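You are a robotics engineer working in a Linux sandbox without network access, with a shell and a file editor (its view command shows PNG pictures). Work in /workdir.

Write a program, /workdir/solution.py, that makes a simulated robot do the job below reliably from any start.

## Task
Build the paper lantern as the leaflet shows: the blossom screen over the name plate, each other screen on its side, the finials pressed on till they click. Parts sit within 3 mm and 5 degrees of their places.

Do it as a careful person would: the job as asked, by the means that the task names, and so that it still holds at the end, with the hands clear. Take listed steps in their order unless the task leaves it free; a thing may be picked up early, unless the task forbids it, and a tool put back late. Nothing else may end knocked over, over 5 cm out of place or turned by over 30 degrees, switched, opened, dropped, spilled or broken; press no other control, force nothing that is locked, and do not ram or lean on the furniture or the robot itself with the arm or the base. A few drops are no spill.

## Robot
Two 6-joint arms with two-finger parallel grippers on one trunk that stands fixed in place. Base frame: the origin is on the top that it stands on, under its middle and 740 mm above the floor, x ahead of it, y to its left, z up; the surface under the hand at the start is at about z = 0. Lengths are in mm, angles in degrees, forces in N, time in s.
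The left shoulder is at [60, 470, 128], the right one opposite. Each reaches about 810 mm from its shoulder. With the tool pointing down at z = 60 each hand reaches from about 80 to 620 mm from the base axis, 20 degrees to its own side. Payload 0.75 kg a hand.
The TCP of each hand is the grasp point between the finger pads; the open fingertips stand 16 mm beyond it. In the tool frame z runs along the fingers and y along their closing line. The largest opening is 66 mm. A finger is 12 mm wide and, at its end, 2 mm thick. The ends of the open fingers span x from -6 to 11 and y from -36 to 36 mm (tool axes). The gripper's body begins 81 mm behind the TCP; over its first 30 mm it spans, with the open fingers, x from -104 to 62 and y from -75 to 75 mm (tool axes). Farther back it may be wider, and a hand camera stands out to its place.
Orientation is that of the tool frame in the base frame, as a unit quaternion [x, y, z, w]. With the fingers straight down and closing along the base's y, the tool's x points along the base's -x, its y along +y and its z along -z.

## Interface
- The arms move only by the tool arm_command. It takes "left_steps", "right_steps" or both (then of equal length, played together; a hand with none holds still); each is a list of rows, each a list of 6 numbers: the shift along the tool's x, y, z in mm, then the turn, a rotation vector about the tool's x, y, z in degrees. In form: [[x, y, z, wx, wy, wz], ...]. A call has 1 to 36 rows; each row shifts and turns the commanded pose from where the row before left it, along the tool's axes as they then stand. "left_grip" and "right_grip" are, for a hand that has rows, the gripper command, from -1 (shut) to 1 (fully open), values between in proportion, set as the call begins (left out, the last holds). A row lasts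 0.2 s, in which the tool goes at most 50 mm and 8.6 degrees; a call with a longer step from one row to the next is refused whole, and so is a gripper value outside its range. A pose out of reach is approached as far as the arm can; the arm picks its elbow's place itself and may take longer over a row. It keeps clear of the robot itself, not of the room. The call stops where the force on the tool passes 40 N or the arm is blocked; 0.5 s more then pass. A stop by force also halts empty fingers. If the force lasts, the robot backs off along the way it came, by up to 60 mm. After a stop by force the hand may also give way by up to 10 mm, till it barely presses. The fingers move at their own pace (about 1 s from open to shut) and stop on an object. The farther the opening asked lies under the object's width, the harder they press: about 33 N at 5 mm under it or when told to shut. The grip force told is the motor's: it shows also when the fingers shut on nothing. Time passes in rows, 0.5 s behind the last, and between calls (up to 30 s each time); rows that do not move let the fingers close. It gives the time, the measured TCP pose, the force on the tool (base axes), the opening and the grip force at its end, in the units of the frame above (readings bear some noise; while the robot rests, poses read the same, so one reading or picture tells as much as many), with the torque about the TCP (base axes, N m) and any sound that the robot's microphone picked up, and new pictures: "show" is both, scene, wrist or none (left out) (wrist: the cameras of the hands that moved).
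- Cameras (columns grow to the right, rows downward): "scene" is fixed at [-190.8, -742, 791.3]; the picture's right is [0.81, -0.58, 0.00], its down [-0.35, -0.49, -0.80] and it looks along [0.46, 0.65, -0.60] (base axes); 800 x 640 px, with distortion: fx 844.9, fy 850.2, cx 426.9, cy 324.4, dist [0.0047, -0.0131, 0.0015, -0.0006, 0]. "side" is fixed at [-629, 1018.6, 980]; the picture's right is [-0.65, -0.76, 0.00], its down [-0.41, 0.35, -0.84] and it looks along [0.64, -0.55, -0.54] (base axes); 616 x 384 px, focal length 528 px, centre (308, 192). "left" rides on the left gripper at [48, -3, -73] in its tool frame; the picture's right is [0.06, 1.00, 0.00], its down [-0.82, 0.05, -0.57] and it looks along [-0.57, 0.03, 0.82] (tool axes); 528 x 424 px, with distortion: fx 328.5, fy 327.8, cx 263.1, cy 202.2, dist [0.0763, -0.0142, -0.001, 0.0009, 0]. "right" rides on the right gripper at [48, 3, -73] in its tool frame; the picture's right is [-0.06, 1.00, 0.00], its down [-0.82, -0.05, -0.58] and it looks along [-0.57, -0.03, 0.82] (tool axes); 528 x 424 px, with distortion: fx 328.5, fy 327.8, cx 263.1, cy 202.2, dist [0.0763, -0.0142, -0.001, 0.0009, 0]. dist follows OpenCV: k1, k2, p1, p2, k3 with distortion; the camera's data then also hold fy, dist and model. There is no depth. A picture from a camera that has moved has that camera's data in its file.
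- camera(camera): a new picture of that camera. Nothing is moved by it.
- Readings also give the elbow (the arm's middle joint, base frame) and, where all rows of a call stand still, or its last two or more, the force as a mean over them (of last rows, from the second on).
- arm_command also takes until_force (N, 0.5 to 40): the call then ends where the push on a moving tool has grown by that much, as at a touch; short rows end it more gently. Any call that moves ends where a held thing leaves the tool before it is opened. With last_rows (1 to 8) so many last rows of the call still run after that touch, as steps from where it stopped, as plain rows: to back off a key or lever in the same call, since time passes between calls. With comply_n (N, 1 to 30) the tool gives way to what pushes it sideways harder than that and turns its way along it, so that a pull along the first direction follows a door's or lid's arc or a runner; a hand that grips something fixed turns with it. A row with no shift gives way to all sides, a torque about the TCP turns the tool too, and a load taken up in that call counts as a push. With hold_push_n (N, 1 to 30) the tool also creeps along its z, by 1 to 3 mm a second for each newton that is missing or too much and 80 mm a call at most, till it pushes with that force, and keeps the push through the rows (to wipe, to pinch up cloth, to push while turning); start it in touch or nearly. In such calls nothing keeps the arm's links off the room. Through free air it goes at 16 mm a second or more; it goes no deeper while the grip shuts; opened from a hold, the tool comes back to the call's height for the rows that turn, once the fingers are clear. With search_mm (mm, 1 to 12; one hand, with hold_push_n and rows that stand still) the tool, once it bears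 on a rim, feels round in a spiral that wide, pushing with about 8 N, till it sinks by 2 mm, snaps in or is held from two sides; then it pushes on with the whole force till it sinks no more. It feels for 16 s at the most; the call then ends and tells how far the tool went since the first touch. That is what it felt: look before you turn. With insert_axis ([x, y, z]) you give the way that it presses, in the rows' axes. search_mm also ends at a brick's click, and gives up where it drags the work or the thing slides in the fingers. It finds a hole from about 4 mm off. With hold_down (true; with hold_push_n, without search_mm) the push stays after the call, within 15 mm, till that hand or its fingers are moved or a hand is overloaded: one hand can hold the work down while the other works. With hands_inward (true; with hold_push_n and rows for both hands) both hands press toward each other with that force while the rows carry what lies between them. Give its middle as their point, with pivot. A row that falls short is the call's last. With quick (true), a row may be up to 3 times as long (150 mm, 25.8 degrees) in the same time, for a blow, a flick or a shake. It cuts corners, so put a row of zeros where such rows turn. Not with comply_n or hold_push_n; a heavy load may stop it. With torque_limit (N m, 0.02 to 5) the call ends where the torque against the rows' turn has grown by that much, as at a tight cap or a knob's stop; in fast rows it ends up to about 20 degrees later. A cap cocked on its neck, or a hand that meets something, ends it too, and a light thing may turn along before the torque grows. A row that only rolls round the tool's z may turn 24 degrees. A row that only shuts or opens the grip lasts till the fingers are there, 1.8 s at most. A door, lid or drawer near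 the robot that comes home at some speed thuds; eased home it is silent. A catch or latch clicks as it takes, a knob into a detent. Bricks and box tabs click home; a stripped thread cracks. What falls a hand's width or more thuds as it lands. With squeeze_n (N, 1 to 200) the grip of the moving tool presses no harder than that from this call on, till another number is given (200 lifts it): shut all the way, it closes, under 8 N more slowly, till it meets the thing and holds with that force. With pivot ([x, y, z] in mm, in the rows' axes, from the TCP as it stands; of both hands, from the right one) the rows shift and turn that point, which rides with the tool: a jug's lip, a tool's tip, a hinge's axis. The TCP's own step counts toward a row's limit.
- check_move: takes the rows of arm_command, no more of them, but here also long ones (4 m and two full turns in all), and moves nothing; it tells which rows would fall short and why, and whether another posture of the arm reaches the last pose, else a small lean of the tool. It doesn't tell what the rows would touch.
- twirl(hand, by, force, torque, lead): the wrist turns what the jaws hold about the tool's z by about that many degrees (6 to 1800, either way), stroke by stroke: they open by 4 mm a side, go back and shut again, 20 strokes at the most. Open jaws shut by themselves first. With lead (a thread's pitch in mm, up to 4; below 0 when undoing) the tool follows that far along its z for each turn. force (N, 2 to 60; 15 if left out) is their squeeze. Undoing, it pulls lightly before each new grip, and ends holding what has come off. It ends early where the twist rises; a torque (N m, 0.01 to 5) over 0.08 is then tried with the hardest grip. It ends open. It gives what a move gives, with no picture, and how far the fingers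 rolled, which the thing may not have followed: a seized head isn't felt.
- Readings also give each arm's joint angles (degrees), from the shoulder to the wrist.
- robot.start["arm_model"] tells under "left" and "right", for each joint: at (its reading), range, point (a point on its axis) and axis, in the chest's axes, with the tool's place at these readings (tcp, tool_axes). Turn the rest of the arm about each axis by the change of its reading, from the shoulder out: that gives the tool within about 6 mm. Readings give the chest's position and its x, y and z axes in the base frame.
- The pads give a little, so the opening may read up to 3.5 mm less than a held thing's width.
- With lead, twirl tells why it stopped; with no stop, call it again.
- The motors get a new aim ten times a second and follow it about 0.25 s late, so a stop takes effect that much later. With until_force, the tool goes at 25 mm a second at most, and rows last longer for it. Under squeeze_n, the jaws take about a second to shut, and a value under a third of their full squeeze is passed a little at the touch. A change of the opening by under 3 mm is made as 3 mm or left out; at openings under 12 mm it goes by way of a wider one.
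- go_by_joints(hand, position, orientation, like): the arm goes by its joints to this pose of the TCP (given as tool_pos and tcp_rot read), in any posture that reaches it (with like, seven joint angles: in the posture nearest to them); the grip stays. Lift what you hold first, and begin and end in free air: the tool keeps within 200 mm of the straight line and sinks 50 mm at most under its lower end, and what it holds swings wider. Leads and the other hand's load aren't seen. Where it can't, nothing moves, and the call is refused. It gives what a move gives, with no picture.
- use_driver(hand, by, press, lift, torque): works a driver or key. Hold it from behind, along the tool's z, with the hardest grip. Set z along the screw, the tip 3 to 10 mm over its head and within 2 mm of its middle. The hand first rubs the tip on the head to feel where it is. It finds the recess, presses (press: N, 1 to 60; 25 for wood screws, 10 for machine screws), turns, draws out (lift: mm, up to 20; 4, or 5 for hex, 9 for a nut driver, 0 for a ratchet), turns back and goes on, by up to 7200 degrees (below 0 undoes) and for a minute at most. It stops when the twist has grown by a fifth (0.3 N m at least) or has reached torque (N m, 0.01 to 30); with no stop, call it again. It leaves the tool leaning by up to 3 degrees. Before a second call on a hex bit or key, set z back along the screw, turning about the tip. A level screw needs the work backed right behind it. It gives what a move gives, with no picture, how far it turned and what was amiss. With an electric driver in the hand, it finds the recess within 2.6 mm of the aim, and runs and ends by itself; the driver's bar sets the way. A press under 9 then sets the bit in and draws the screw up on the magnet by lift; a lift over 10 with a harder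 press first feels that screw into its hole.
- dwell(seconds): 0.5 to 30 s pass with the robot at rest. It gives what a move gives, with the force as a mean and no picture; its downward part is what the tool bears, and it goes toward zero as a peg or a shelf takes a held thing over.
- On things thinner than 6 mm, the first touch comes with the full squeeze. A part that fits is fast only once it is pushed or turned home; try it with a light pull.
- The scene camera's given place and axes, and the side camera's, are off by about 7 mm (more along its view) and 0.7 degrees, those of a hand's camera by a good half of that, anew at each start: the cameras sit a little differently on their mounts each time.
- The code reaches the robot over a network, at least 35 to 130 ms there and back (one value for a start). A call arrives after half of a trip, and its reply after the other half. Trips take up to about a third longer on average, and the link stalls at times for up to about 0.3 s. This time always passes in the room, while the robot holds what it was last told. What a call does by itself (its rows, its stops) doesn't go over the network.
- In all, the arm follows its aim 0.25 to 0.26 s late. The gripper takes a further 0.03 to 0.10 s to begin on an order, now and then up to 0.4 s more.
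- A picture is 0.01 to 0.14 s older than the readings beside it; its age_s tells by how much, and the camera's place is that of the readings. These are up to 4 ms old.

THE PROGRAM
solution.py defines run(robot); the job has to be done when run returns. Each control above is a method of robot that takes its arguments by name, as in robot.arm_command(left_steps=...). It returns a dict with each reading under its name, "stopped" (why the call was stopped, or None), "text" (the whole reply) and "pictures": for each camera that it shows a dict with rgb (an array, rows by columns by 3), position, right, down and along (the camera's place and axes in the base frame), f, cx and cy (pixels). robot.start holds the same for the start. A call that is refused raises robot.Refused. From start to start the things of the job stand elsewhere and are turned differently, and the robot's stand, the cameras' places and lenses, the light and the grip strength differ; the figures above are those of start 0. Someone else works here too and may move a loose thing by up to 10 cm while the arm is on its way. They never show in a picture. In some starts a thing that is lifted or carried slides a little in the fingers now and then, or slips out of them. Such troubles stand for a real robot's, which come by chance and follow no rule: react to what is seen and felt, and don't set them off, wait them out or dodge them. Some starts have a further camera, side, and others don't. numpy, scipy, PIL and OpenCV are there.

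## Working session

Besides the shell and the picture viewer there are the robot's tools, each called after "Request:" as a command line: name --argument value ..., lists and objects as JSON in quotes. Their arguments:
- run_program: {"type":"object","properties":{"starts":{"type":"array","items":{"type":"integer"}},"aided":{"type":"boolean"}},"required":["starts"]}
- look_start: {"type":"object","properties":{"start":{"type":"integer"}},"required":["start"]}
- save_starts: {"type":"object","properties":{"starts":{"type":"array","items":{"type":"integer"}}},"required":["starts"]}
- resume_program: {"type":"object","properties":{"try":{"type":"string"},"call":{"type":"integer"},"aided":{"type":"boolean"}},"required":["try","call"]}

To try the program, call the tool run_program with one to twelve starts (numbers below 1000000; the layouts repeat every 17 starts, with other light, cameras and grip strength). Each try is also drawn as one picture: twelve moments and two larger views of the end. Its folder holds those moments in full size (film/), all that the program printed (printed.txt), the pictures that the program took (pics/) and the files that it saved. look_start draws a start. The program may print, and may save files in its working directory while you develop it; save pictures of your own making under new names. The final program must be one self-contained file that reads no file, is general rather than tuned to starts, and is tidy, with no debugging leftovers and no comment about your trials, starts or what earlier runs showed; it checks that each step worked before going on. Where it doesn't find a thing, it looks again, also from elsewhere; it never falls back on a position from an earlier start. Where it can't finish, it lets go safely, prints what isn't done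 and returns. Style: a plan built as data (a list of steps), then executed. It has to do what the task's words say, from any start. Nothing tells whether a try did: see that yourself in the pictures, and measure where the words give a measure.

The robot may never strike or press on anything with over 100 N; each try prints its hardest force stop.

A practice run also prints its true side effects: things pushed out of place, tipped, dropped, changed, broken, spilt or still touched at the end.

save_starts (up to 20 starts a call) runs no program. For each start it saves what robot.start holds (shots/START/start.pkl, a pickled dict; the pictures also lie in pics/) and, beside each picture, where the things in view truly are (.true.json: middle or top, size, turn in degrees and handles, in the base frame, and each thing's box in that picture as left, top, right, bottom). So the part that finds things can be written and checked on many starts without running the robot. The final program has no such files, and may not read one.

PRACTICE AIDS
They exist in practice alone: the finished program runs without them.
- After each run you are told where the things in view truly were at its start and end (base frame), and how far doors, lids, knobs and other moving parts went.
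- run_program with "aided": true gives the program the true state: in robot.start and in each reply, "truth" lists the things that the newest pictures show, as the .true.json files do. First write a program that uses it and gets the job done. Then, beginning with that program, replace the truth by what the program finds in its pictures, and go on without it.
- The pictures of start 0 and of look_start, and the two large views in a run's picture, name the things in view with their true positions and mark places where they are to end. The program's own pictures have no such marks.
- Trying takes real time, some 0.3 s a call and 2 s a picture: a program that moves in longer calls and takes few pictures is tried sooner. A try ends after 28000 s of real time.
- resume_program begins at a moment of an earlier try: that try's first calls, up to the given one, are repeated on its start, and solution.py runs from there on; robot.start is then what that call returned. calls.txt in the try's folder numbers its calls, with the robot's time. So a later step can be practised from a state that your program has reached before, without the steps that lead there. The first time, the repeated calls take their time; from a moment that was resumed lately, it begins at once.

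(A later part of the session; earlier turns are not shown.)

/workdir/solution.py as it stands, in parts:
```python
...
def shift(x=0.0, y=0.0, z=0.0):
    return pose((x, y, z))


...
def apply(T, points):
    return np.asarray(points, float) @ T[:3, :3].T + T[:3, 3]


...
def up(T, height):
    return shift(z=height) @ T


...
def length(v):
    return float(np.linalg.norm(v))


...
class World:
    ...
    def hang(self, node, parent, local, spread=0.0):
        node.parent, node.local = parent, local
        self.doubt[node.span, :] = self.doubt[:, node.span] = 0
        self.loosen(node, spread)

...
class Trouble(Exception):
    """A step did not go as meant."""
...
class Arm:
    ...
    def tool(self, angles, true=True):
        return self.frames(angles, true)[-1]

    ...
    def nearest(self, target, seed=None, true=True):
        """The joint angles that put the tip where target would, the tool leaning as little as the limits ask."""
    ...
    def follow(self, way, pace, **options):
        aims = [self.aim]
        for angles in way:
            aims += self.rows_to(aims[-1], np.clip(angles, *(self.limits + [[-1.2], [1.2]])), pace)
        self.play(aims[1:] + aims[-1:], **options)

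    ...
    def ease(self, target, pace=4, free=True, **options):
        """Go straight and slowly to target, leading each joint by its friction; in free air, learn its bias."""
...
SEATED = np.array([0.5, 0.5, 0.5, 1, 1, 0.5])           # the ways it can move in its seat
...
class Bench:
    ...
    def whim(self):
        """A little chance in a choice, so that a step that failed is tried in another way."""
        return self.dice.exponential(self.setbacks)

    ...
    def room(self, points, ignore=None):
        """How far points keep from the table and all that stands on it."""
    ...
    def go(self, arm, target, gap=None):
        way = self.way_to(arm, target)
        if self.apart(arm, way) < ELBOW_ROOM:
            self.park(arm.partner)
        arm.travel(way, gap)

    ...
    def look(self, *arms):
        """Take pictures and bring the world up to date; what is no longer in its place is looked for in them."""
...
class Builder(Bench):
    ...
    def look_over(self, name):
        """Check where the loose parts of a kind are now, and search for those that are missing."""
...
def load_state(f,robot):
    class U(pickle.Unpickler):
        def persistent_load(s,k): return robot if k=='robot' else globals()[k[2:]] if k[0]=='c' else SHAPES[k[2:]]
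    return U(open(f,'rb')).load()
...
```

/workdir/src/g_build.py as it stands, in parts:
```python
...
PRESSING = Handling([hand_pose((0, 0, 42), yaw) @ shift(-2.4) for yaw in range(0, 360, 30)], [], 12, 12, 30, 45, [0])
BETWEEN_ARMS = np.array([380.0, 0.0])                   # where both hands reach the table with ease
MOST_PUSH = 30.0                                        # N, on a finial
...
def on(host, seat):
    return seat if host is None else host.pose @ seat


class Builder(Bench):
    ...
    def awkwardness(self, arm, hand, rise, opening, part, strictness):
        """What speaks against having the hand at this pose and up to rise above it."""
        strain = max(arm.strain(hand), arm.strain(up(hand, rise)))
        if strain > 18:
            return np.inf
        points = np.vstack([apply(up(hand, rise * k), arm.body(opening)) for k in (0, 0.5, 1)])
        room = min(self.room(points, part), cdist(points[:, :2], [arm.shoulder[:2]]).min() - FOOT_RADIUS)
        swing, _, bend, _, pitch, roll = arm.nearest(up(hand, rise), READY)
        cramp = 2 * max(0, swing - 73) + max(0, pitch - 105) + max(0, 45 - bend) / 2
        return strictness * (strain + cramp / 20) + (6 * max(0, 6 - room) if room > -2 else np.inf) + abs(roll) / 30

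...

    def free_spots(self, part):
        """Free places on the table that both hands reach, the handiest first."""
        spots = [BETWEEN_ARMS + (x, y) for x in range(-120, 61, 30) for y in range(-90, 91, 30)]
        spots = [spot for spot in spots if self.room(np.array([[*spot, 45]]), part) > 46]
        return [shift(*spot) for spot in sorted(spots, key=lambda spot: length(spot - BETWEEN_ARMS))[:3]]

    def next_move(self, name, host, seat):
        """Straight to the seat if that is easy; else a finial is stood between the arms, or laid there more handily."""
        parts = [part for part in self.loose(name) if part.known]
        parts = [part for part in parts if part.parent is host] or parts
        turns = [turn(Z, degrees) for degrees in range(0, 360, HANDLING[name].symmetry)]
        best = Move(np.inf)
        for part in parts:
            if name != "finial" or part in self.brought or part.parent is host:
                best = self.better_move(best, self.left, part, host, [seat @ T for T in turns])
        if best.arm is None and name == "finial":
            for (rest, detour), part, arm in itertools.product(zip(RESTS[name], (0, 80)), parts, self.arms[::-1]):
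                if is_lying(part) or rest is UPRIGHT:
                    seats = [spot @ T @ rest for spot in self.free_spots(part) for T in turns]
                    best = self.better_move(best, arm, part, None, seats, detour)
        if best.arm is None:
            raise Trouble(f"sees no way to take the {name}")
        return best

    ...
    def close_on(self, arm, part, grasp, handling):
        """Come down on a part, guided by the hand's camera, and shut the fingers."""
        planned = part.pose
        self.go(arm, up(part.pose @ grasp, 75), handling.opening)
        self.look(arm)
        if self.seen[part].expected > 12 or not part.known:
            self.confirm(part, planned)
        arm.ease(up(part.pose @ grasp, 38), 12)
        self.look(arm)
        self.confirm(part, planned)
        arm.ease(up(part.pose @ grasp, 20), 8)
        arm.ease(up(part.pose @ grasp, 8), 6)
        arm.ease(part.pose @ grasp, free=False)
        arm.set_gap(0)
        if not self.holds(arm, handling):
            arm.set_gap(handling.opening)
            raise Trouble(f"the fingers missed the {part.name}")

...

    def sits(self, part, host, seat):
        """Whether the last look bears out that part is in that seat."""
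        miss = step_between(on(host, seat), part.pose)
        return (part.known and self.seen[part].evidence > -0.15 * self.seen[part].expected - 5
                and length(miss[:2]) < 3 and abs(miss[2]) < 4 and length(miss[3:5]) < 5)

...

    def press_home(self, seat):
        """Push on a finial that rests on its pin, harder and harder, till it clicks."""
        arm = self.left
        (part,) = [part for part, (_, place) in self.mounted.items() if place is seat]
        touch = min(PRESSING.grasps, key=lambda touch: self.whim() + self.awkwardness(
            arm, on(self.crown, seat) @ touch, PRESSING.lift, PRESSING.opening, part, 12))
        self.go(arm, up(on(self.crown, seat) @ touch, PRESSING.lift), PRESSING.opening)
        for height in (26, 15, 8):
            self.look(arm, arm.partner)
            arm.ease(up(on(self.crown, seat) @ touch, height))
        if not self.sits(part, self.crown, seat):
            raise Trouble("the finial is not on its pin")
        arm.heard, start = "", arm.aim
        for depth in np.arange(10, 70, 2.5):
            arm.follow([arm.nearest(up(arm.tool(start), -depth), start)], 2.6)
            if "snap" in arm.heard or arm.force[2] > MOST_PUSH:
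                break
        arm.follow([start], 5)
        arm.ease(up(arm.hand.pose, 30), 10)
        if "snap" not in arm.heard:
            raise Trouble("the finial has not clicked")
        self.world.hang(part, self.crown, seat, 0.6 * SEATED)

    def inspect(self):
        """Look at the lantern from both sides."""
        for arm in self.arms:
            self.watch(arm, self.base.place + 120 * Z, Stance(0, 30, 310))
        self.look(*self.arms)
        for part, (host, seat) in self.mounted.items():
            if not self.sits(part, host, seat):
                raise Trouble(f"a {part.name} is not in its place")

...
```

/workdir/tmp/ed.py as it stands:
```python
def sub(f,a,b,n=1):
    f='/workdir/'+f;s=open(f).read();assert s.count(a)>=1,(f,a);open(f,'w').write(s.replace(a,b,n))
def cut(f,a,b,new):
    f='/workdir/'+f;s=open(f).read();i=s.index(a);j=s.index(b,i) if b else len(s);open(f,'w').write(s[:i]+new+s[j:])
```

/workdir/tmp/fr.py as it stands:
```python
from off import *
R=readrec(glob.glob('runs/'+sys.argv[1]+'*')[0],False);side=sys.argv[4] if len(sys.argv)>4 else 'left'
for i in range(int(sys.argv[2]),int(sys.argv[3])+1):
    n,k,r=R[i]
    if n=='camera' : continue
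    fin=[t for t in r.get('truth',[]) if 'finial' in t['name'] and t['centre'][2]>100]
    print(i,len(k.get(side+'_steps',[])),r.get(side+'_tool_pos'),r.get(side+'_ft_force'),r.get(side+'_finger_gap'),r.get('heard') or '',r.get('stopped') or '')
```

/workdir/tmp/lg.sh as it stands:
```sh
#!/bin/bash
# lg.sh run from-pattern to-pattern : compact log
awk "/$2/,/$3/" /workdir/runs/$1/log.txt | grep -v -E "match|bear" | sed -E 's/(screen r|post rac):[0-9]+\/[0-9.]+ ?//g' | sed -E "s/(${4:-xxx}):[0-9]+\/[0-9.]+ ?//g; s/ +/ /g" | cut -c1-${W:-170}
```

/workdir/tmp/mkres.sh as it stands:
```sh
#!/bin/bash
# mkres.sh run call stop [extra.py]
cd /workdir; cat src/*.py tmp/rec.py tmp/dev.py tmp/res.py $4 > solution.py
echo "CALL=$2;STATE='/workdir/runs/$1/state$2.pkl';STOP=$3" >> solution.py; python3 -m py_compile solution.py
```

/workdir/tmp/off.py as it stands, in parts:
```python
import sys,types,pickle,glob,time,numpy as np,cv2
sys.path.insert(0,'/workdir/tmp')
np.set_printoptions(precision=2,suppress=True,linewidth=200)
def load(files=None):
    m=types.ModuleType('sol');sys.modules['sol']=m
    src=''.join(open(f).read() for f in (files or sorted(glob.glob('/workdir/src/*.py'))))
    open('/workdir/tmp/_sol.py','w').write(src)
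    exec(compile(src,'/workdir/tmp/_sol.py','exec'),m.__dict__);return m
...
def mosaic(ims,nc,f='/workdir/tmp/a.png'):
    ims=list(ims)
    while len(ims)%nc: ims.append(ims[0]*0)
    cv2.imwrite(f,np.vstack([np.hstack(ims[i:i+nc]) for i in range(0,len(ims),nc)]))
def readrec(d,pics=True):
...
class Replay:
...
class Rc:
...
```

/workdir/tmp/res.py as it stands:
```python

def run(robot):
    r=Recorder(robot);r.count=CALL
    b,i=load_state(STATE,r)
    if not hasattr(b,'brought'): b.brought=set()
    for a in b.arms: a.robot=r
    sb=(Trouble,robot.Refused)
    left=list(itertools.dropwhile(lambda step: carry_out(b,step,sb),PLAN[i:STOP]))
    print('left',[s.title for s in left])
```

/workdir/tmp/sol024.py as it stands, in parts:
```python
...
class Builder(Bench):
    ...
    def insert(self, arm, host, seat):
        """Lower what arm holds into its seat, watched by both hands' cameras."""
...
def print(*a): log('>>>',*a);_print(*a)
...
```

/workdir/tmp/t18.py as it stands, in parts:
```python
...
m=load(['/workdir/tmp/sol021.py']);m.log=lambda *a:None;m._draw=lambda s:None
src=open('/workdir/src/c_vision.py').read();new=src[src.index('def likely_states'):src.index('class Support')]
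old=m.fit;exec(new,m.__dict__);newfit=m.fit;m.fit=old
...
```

```bash
cd /workdir && sed -i 's/^R=readrec(glob.glob(.runs\/.+sys.argv\[1\]+.\*.)\[0\],False);/R=readrec(glob.glob("runs\/"+sys.argv[1]+"*")[0],False);/' tmp/fr.py; tmp/lg.sh 024_start11 "=====.*set a finial" ">>>" "post|blue|red|pink|green|base" | tail -22; python3 tmp/fr.py 024_start11 68 92 | cut -c1-110
```

```text
look 561 r finial:13/1.00 finial:56/0.93
MOVE 561 finial left 15.0 from [409.56 -29.94 -0. ] tilt 0 to [307.38 122.74 155.9 ]
look 564 l finial:31/1.00 finial:57/0.91
look 566 l finial:11/1.00 finial:74/0.88
 closed 570 [-0.65 5.76 7.68 0.79 -5.08 -0.53] 19.6
look 572 l finial:7/1.00 finial:75/0.67
 miss [ 93.11 -158.49 -126.29 -1.81 0.6 15.72] inhand [-0.57 -0.11 -7.97 0.08 5.03 -0.15] 19.6 [ 6.3 -8.5 -0.4]
watch right True [307.14 122.67 166.9 ] [244.93 -33.56 236.47] 50
look 576 lr crown:434/0.84 finial:88/0.67
 miss [ 0.53 -3.12 31.02 1.89 1.04 0.15] inhand [-1.26 -0.02 -7.15 0.16 6.34 -0.16] 19.6 [ 3.7 -3.2 0.7]
look 580 lr crown:456/0.86 finial:87/0.71
 miss [-0.02 -1.63 18.49 0.64 0.17 -0.06] inhand [-1.34 0.01 -7.05 0.14 6.53 -0.18] 19.6 [ 3.6 -4.8 1.1]
look 583 lr crown:448/0.85 finial:85/0.71
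 miss [-0.37 0.78 14.32 -0.04 0.16 0.08] inhand [-1.33 0.03 -7.08 0.18 6.58 -0.1 ] 19.6 [ 3.5 -4.8 0.9]
look 589 lr crown:451/0.88 finial:92/0.93
SITS finial True [ 0.33 -0.23 1.88 0.44 0.09 0.03] 92 0.93
===== 589 13 press home the finial on pin 1 19
look 592 lr crown:436/0.83 finial:80/0.94
look 595 lr crown:425/0.78 finial:91/0.91
look 598 lr crown:441/0.76 finial:92/0.89
SITS finial True [ 0.37 -0.25 1.83 0.64 0.22 0.11] 92 0.89
>>> press home the finial on pin 1: the left arm did not get through: stopped in row 5 (left hand): the held thing left the tool; the commanded pose is now the measured o
68 5 [305.2, 117.3, 203.5] [4.0, -4.8, 5.2] 12.0  
69 2 [305.5, 116.9, 203.0] [1.9, -3.7, 7.8] 12.4  
70 2 [305.3, 117.6, 202.9] [2.4, -3.3, 7.7] 12.6  
71 2 [305.1, 117.9, 202.6] [3.3, -3.2, 9.2] 13.0  
72 2 [305.7, 116.9, 202.6] [1.4, -2.2, 11.9] 13.4  
73 2 [305.6, 117.0, 202.5] [0.9, -2.3, 13.2] 13.4  
74 2 [305.5, 117.0, 202.4] [1.0, -1.4, 14.7] 13.4  
75 2 [305.2, 117.1, 202.2] [1.8, -2.2, 15.7] 13.6  
76 2 [305.2, 117.2, 201.2] [1.0, -3.2, 17.6] 13.4 snap 
77 8 [302.3, 120.6, 204.0] [-0.3, -0.4, -1.1] 10.6  stopped in row 5 (left hand): the held thing left the tool
78 6 [302.3, 120.5, 204.0] [0.9, 0.5, -0.4] 10.6  
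79 6 [302.4, 120.9, 231.3] [-3.1, 2.6, -1.9] 10.6  
80 0 [302.6, 120.7, 231.6] [-2.6, 2.5, -1.5] 10.6  
81 5 [304.7, 118.4, 247.4] [-3.2, 3.8, -2.7] 10.6  
84 7 [306.1, 116.4, 225.7] [3.1, -4.2, 1.5] 10.6  
87 4 [306.8, 118.0, 213.1] [3.3, -4.1, 2.1] 10.6  
90 3 [306.2, 117.0, 209.9] [3.9, -4.1, 1.1] 10.6  
91 5 [305.2, 116.7, 203.0] [3.3, -4.3, 5.3] 11.0  
92 2 [305.4, 116.5, 202.8] [2.7, -2.8, 4.5] 11.2  
```

```bash
cd /workdir && python3 - <<'E'
import sys;sys.path.insert(0,'tmp')
from off import *
R=readrec('runs/024_start11',False)
for i in range(30,41):
    n,k,r=R[i]
    if n!='camera' and 'left_steps' in k: print(i,len(k['left_steps']),np.array(r['left_joint angles'])[[0,1,3,4,5,6]],r['left_tool_pos'],r['left_ft_force'],r['left_finger_gap'],np.sum(k['left_steps'],0))
E
grep -h -B3 "closed" runs/023_start*/log.txt | grep closed | awk '{gsub(/[\[\]]/," ");print $3,$4,$5}' | python3 -c "
import sys,numpy as np
a=np.loadtxt(sys.stdin);print(len(a),a.mean(0),a.std(0),np.abs(a).max(0),np.sort(np.abs(a[:,2]))[-10:])"
```

```text
31 25 [52.9 49.4 34.9  5.1 83.9 15.3] [410.9, -24.3, 113.4] [-5.7, 7.2, -1.6] 38.3 [-210.89 -378.81  234.1    10.72   -4.82   38.68]
33 7 [53.2 58.2 26.8  4.7 86.7 15.4] [415.2, -31.5, 65.1] [1.2, -1.5, 1.4] 38.3 [ 2.14  2.96 52.88 -1.42  3.77  0.21]
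35 5 [53.2 60.  27.8  5.  86.3 15.5] [411.8, -28.8, 40.1] [-3.8, 4.2, -0.1] 38.3 [ 5.55  3.02 19.79 -0.3   1.83 -0.26]
36 2 [53.2 61.  26.9  5.  86.3 15.5] [412.6, -29.9, 34.6] [-5.1, 6.9, -1.0] 38.3 [-1.35  1.39  5.52 -0.22 -0.31  0.  ]
37 3 [53.2 61.4 28.5  4.6 84.4 15.5] [413.9, -29.5, 21.9] [4.9, -5.5, -0.4] 38.3 [-0.35  1.04  5.33 -0.11 -0.13 -0.08]
38 6 [52.8 61.2 29.   4.3 84.  15.6] [418.0, -26.3, 21.1] [5.3, -5.3, 1.9] 19.6 [0. 0. 0. 0. 0. 0.]
39 8 [52.9 59.4 27.   4.4 86.4 15.6] [417.6, -27.9, 50.7] [6.3, -8.5, -0.4] 19.6 [ -6.47  -0.45 -35.4    0.35  -2.26  -0.1 ]
162 [0.50944444 0.33734568 0.61993827] [0.97001352 1.34118742 1.41654444] [4.69 9.36 6.2 ] [2.85 3.37 3.39 3.91 3.95 4.37 4.39 5.21 5.65 6.2 ]
```

```bash
cd /workdir && python3 - <<'E'
import sys;sys.path.insert(0,'tmp')
from ed import *
f='src/g_build.py'
cut(f,'    def press_home(','    def inspect(','''    def press_home(self, seat):
        """Press a finial that rests on its pin till it clicks."""
        arm = self.left
        (part,) = [part for part, (_, place) in self.mounted.items() if place is seat]
        if not self.setbacks:
            arm.heard = ""
        if "snap" not in arm.heard:
            self.push(arm, part, seat)
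        if "snap" not in arm.heard:
            raise Trouble("the finial has not clicked")
        self.world.hang(part, self.crown, seat, 0.6 * SEATED)

''')
sub(f,'    def sits(','''    def push(self, arm, part, seat):
        """Set the fingertips on a finial and push harder and harder, up to its click or the most that is safe."""
        touch = min(PRESSING.grasps, key=lambda touch: self.whim() + self.awkwardness(
            arm, on(self.crown, seat) @ touch, PRESSING.lift, PRESSING.opening, part, 12))
        self.go(arm, up(on(self.crown, seat) @ touch, PRESSING.lift), PRESSING.opening)
        for height in (26, 15, 8):
            self.look(arm, arm.partner)
            arm.ease(up(on(self.crown, seat) @ touch, height))
        if not self.sits(part, self.crown, seat):
            raise Trouble("the finial is not on its pin")
        start = arm.aim
        for depth in np.arange(10, 70, 2.5):
            arm.follow([arm.nearest(up(arm.tool(start), -depth), start)], 2.6)
            if "snap" in arm.heard or arm.force[2] > MOST_PUSH:
                break
        arm.follow([start], 10, gap=PRESSING.opening + 4)
        arm.ease(up(arm.hand.pose, 30), 10)

    def sits(''')
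sub(f,'''        cramp = 2 * max(0, swing - 73) + max(0, pitch - 105) + max(0, 45 - bend) / 2
        return strictness * (strain + cramp / 20) + (6 * max(0, 6 - room) if room > -2 else np.inf) + abs(roll) / 30''',
'''        cramp = (2 * max(0, swing - 73) + max(0, pitch - 105)) / 20
        crowding = 6 * max(0, 6 - room) if room > -2 else np.inf
        return strictness * (strain + cramp) + crowding + max(0, 55 - bend) / 3 + abs(roll) / 30''')
cut(f,'    def free_spots(','    def next_move(','''    def free_spot(self, part):
        """The free place on the table that both hands reach best."""
        spots = [BETWEEN_ARMS + (x, y) for x in range(-120, 91, 10) for y in range(-90, 91, 15)]
        return shift(*min((spot for spot in spots if self.room(np.array([[*spot, 45]]), part) > 46),
                          key=lambda spot: length((spot - BETWEEN_ARMS) * [1, 1.5]) + 5 * self.whim()))

''')
sub(f,'seats = [spot @ T @ rest for spot in self.free_spots(part) for T in turns]','seats = [spot @ T @ rest for spot in [self.free_spot(part)] for T in turns]')
sub(f,'BETWEEN_ARMS = np.array([380.0, 0.0]) ','BETWEEN_ARMS = np.array([360.0, 15.0])')
sub(f,'''        arm.ease(up(part.pose @ grasp, 20), 8)
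        arm.ease(up(part.pose @ grasp, 8), 6)
        arm.ease(part.pose @ grasp, free=False)
''','''        for tolerance in (3, 4, 5):
            for height in (20, 8, 0):
                arm.ease(up(part.pose @ grasp, height), 4 + height / 4, free=height > 0)
            if length(apply(part.pose @ grasp, (0, 0, 0)) - arm.hand.place) < tolerance:
                break
''')
E
tmp/mkres.sh 023_start11 532 None; cp solution.py tmp/sol025.py
```

```text
(no output)
```

Request:
resume_program --try "023_start11" --call 532 --aided true

```text
start 11: the program crashed; ended at 768 s after 7 calls; force stops 0; side effects: none; picture: runs/025_start11/film.png
truly, at the start (base frame, mm): lantern base middle [211.0, 52.0, 54.0], turned -87.0 degrees; grooved post middle [185.0, 292.0, 81.0], turned -90.0 degrees; grooved post middle [245.0, 292.0, 81.0], turned 0.0 degrees; grooved post middle [185.0, 237.0, 81.0], turned -90.0 degrees; grooved post middle [245.0, 237.0, 81.0], turned 180.0 degrees; pink blossom screen middle [250.0, -145.0, 59.0], turned -90.0 degrees; green bamboo screen middle [150.0, -145.0, 59.0], turned -90.0 degrees; red leaf screen middle [300.0, -145.0, 59.0], turned -90.0 degrees; blue snowflake screen middle [200.0, -145.0, 59.0], turned -90.0 degrees; crown frame middle [391.0, 254.0, 16.0], turned -86.0 degrees; finial middle [328.0, -251.0, 16.0], turned -154.0 degrees; finial middle [143.0, -364.0, 16.0], turned -163.0 degrees; finial middle [389.0, -146.0, 16.0], turned 165.0 degrees; finial middle [179.0, -274.0, 16.0], turned 170.0 degrees
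truly, at the end (base frame, mm): lantern base middle [252.0, 52.0, 54.0], turned -85.0 degrees; grooved post middle [308.0, 119.0, 93.0], turned -175.0 degrees; grooved post middle [195.0, -15.0, 93.0], turned 5.0 degrees; grooved post middle [185.0, 109.0, 93.0], turned -85.0 degrees; grooved post middle [319.0, -4.0, 93.0], turned 95.0 degrees; pink blossom screen middle [190.0, 48.0, 88.0], turned -85.0 degrees; green bamboo screen middle [257.0, -10.0, 88.0], turned 5.0 degrees; red leaf screen middle [313.0, 58.0, 88.0], turned -85.0 degrees; blue snowflake screen middle [246.0, 114.0, 88.0], turned 5.0 degrees; crown frame middle [252.0, 53.0, 150.0], turned -175.0 degrees; finial middle [328.0, -251.0, 16.0], turned -154.0 degrees; finial middle [143.0, -364.0, 16.0], turned -163.0 degrees; finial middle [389.0, -146.0, 16.0], turned 165.0 degrees; finial middle [179.0, -274.0, 16.0], turned 170.0 degrees; lantern leaflet middle [609.0, 490.0, 133.0], turned -90.0 degrees
bda step: carry_out(b,step,sb),PLAN[i:STOP]))
                                               ~~~~~~~~~^^^^^^^^^^^
  File "solution.py", line 1787, in carry_out
    log('=====',_n(b),i,step.title,round(time.process_time()));dump_state(b,i);return _carry(b,step,sb)
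                                                                                      ~~~~~~^^^^^^^^^^^
  File "solution.py", line 1696, in carry_out
    step.action(builder, *step.arguments)
    ~~~~~~~~~~~^^^^^^^^^^^^^^^^^^^^^^^^^^
  File "solution.py", line 1584, in look_over
    self.search([part], spots, (0,) if any(other.known for other in parts) else (0, 60, -60))
    ~~~~~~~~~~~^^^^^^^^^^^^^^^^^^^^^^^^^^^^^^^^^^^^^^^^^^^^^^^^^^^^^^^^^^^^^^^^^^^^^^^^^^^^^^
  File "solution.py", line 1242, in search
    self.look_at(np.r_[spot, 0.0], FROM_AFAR._replace(swing=swing))
    ~~~~~~~~~~~~^^^^^^^^^^^^^^^^^^^^^^^^^^^^^^^^^^^^^^^^^^^^^^^^^^^
  File "solution.py", line 1233, in look_at
    self.detect()
    ~~~~~~~~~~~^^
  File "solution.py", line 1223, in detect
    if self.recognise(thing, view, labels):
       ~~~~~~~~~~~~~~^^^^^^^^^^^^^^^^^^^^^
  File "solution.py", line 1747, in g
    r=f(s,*a,**k)
  File "solution.py", line 1207, in recognise
    merit = self.bear_out(thing, place @ rest @ turn(Z, quarter), view, labels) * (1 - 0.1 * rank)
            ~~~~~~~~~~~~~^^^^^^^^^^^^^^^^^^^^^^^^^^^^^^^^^^^^^^^^^^^^^^^^^^^^^^
  File "solution.py", line 1747, in g
    r=f(s,*a,**k)
  File "solution.py", line 1191, in bear_out
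    fit(world, self.views, starts=10)
    ~~~^^^^^^^^^^^^^^^^^^^^^^^^^^^^^^
  File "solution.py", line 572, in fit
    tries += [(start, near) for start in likely_states(A, offsets, scores, starts)]
                                         ~~~~~~~~~~~~~^^^^^^^^^^^^^^^^^^^^^^^^^^^^
  File "solution.py", line 542, in likely_states
    _, sizes, ways = np.linalg.svd(A / np.sqrt(len(A)), full_matrices=False)
                     ~~~~~~~~~~~~~^^^^^^^^^^^^^^^^^^^^^^^^^^^^^^^^^^^^^^^^^^
    u, s, vh = gufunc(a, signature=signature)
               ~~~~~~^^^^^^^^^^^^^^^^^^^^^^^^
    raise LinAlgError("SVD did not converge")
numpy.linalg.LinAlgError: SVD did not converge
```

```bash
cd /workdir && cat > tmp/t23.py <<'E'
from off import *
m=load(['/workdir/tmp/sol025.py']);m.log=lambda *a:None;m._draw=lambda s:None;m.dump_state=lambda *a:None
m.Recorder=Rc;r=Replay('025_start11');s,i=m.load_state('runs/023_start11/state532.pkl',Rc(r));s.brought=set()
ls=m.likely_states
def l2(A,*a):
    print(A.shape,np.isnan(A).sum(),np.abs(A).max());return ls(A,*a)
m.likely_states=l2
try: s.look_over('finial')
except Done: print('done')
E
python3 tmp/t23.py 2>&1 | tail -5
python3 - <<'E'
import sys;sys.path.insert(0,'/workdir/tmp')
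from ed import *
sub('src/c_vision.py','''    _, sizes, ways = np.linalg.svd(A / np.sqrt(len(A)), full_matrices=False)
    sizes, ways = sizes[sizes > 0.7], ways[sizes > 0.7]''','''    values, vectors = np.linalg.eigh(A.T @ A / len(A))
    sizes, ways = np.sqrt(values[values > 0.5]), vectors.T[values > 0.5]''')
E
tmp/mkres.sh 023_start11 532 None; cp solution.py tmp/sol026.py
```

```text
(806, 117) 0 2.4804102604755753
(824, 114) 0 2.52112103753899
(821, 114) 0 2.4786863736176894
(827, 111) 0 2.826486798472484
done
```

Request:
resume_program --try "023_start11" --call 532 --aided true

```text
start 11: the program ran to its end; ended at 998 s after 132 calls; force stops 5, the hardest at 45 N; side effects: an finial2 is still touched; an crown is still touched; picture: runs/026_start11/film.png
truly, at the start (base frame, mm): lantern base middle [211.0, 52.0, 54.0], turned -87.0 degrees; grooved post middle [185.0, 292.0, 81.0], turned -90.0 degrees; grooved post middle [245.0, 292.0, 81.0], turned 0.0 degrees; grooved post middle [185.0, 237.0, 81.0], turned -90.0 degrees; grooved post middle [245.0, 237.0, 81.0], turned 180.0 degrees; pink blossom screen middle [250.0, -145.0, 59.0], turned -90.0 degrees; green bamboo screen middle [150.0, -145.0, 59.0], turned -90.0 degrees; red leaf screen middle [300.0, -145.0, 59.0], turned -90.0 degrees; blue snowflake screen middle [200.0, -145.0, 59.0], turned -90.0 degrees; crown frame middle [391.0, 254.0, 16.0], turned -86.0 degrees; finial middle [328.0, -251.0, 16.0], turned -154.0 degrees; finial middle [143.0, -364.0, 16.0], turned -163.0 degrees; finial middle [389.0, -146.0, 16.0], turned 165.0 degrees; finial middle [179.0, -274.0, 16.0], turned 170.0 degrees
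truly, at the end (base frame, mm): lantern base middle [252.0, 52.0, 54.0], turned -85.0 degrees; grooved post middle [311.0, 119.0, 94.0], turned -175.0 degrees; grooved post middle [196.0, -14.0, 93.0], turned 4.0 degrees; grooved post middle [187.0, 109.0, 93.0], turned -85.0 degrees; grooved post middle [320.0, -5.0, 93.0], turned 95.0 degrees; pink blossom screen middle [191.0, 47.0, 88.0], turned -86.0 degrees; green bamboo screen middle [258.0, -10.0, 88.0], turned 4.0 degrees; red leaf screen middle [316.0, 57.0, 88.0], turned -86.0 degrees; blue snowflake screen middle [248.0, 114.0, 89.0], turned 5.0 degrees; crown frame middle [256.0, 53.0, 153.0], turned -176.0 degrees; finial middle [328.0, -251.0, 16.0], turned -154.0 degrees; finial middle [143.0, -364.0, 16.0], turned -163.0 degrees; finial middle [402.0, 19.0, 72.0], turned 70.0 degrees; finial middle [315.0, 119.0, 174.0], turned 33.0 degrees; lantern leaflet middle [609.0, 490.0, 133.0], turned -90.0 degrees
set a finial on pin 1: the finial is not where it was
set a finial on pin 2: the right arm did not get through: stopped in row 8 (right hand): the force on the tool passed its limit at 45 N (the readings are from after the stop); the commanded pose is now the measured one
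set a finial on pin 2: the right arm did not get through: stopped in row 4 (right hand): the force on the tool passed its limit at 42 N (the readings are from after the stop); the commanded pose is now the measured one
set a finial on pin 2: the right arm did not get through: stopped in row 8 (right hand): the force on the tool passed its limit at 41 N (the readings are from after the stop); the commanded pose is now the measured one
set a finial on pin 2: the right arm did not get through: stopped in row 4 (right hand): the force on the tool passed its limit at 40 N (the readings are from after the stop); the commanded pose is now the measured one
set a finial on pin 2: the right arm did not get through: stopped in row 9 (right hand): the force on the tool passed its limit at 44 N (the readings are from after the stop); the commanded pose is now the measured one
left ['set a finial on pin 2', 'press home the finial on pin 2', 'look over the finials', 'set a finial on pin 3', 'press home the finial on pin 3', 'look over the finials', 'set a finial on pin 4', 'press home the finial on pin 4', 'check the lantern']
```

```bash
cd /workdir && tmp/lg.sh 026_start11 "=====.*pin 1" "did not get" "post|blue|red|pink|green|base" | grep -v -E "^ miss|^look" | tail -22; python3 tmp/fr.py 026_start11 84 112 | cut -c1-90 | awk '$2>0'; ls runs/026_start11/film | head -20
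```

```text
===== 541 12 set a finial on pin 1 9
MOVE 541 finial right 46.7 from [ 176.94 -272.12 0. ] tilt 10 to [390. 15. 0.]
 closed 549 [ 0.18 -0.56 0.73 -0.1 0.03 0.02] 21.0
MOVE 561 finial left 12.6 from [387.85 14.12 0. ] tilt 10 to [308.16 122.64 155.84]
LOSE 564 finial [388.35 14.27 16. ] Support(expected=41, share=np.float64(0.5853658536585366))
found finial [390.56 14.47 11.3 ] 10 90 finial:31/0.87
>>> set a finial on pin 1: the finial is not where it was
watch right True [ 310.95 -185.5 14.83] [ 293.89 -211.46 227.05] 10
LOSE 569 finial [390.07 14.36 11.3 ] Support(expected=17, share=np.float64(0.17647058823529413))
found finial [392.74 13.09 16. ] -60 0 crown:34/0.85 finial:26/0.88 finial:21/1.00 finial:15/0.93
MOVE 569 finial left 14.0 from [392.74 13.09 0. ] tilt 10 to [307.92 122.12 155.81]
 closed 580 [ 1.4 0.47 2.45 -0.19 0.7 0.06] 21.2
watch right True [307.8 122.23 166.81] [242.08 -48.43 272.11] 39
SITS finial True [ -0.26 -0.04 1.83 0.35 -0.37 -120. ] 82 0.96
===== 599 13 press home the finial on pin 1 29
SITS finial True [ -0.1 0.21 1.88 1.17 -0.18 -119.95] 86 0.92
===== 619 14 look over the finials 33
watch right True [ 284.45 -251.67 16. ] [ 268.68 -270.8 229.19] 11
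===== 621 15 set a finial on pin 2 34
MOVE 621 finial right 51.5 from [ 386.8 -144.7 -0. ] tilt 10 to [390. 15. 0.]
 closed 629 [ 0.77 0.33 0.29 -0.22 -0.02 0.12] 21.2
>>> set a finial on pin 2: the right arm did not get through: stopped in row 8 (right hand): the force on the tool passed its limit at 45 N (the readings are from after t
84 2 [305.4, 116.8, 202.5] [1.5, -2.1, 15.3] 12.7  
85 2 [305.0, 117.3, 201.4] [0.4, -2.3, 15.9] 13.0 snap 
86 4 [303.0, 119.9, 215.5] [-3.0, 3.3, -1.9] 14.3  
87 7 [302.7, 120.7, 246.7] [-2.1, 4.0, -2.1] 14.3  
100 16 [295.3, 412.9, 260.8] [3.2, -0.7, 2.1] 14.3  
105 6 [294.5, 413.1, 260.1] [0.1, -0.4, 1.1] 14.3  
112 6 [294.5, 413.1, 260.1] [0.3, 0.7, 0.0] 14.3  
00_749s.png
01_789s.png
02_789s.png
03_831s.png
04_831s.png
05_877s.png
06_877s.png
07_924s.png
08_924s.png
09_973s.png
10_973s.png
11_998s.png
```

```bash
cd /workdir && python3 tmp/fr.py 026_start11 98 108 right | cut -c1-90; python3 - <<'E'
import sys;sys.path.insert(0,'tmp')
from off import *
R=readrec('runs/026_start11',False);print([(i,R[i][2]['t'],R[i][2]['right_joint angles']) for i in range(100,106) if R[i][2].get('stopped')])
ims=[cv2.imread(f'runs/026_start11/film/{k}') for k in ('06_877s.png','08_924s.png','11_998s.png')];print(ims[0].shape)
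mosaic([cv2.resize(i,None,fx=.6,fy=.6,interpolation=cv2.INTER_AREA) for i in ims],3)
E
```

```text
98 9 [387.3, -143.1, 50.2] [0.8, 0.7, -3.4] 21.2  
100 0 [387.6, -142.5, 52.1] [0.9, -0.8, -2.3] 21.2  
101 28 [395.2, 14.6, 88.5] [4.5, 3.2, 18.7] 21.1  
103 8 [397.1, 14.9, 88.3] [0.8, -3.1, 28.5] 21.1  
104 11 [399.3, 15.3, 90.5] [-1.3, -2.0, 2.7] 21.1  stopped in row 8 (right hand): the forc
105 0 [398.4, 15.7, 90.7] [-1.7, -1.6, 1.2] 21.1  
106 6 [398.4, 15.8, 90.8] [-1.2, -1.4, 1.7] 21.1  
107 5 [398.3, 13.7, 116.4] [-4.2, -6.1, -1.0] 21.1  
108 13 [396.1, 15.6, 88.0] [4.1, 3.0, 15.6] 21.1  
[(104, 944.6, [50.0, 47.6, 0.0, 43.3, 15.3, 81.0, 111.6])]
(400, 640, 3)
```

View /workdir/tmp/a.png

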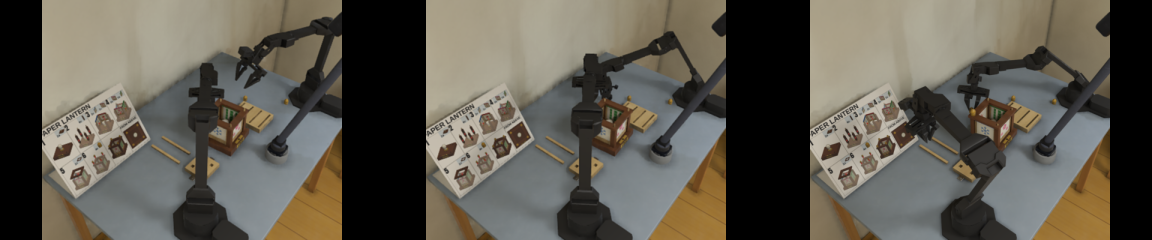

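```bash
cd /workdir && python3 - <<'E'
import sys;sys.path.insert(0,'tmp')
from off import *
from scipy.spatial.transform import Rotation as Ro
R=readrec('runs/026_start11');r=R[103][2]
print(Ro.from_quat(r['right_tcp_rot']).inv().apply(np.array([309,119,185])-r['right_tool_pos']))
a=R[32][2]['pictures']['left']['rgb'][...,::-1]
b=cv2.imread('runs/026_start11/o564_left.jpg')
c=cv2.imread('shots/3/pics/000_scene.png')[60:260,400:600]
mosaic([cv2.resize(a[60:260,164:364],(500,500),interpolation=cv2.INTER_CUBIC),cv2.resize(b[120:520,328:728],(500,500)),cv2.resize((255*(c/255)**.5).astype('u1'),(500,500),interpolation=cv2.INTER_CUBIC)],3)
E
grep -A8 "LOSE 564" runs/026_start11/log.txt | cut -c1-120
```

```text
[155.1  -28.35 -55.57]
LOSE 564 finial [388.35  14.27  16.  ] Support(expected=41, share=np.float64(0.5853658536585366))
   match gold 0.76 [390.68  15.07   0.  ] 157
   bear finial 19 [390.02  15.02  -0.  ] finial:45/0.71
   match gold 0.63 [388.54  14.14   0.  ] 13
   bear finial 23 [374.82  11.61  11.3 ] finial:31/0.87
found finial [390.56  14.47  11.3 ] 10 90 base:33/0.82 finial:31/0.87
>>> set a finial on pin 1: the finial is not where it was
watch right True [ 310.95 -185.5    14.83] [ 293.89 -211.46  227.05] 10
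LOSE 569 finial [390.07  14.36  11.3 ] Support(expected=17, share=np.float64(0.17647058823529413))
```

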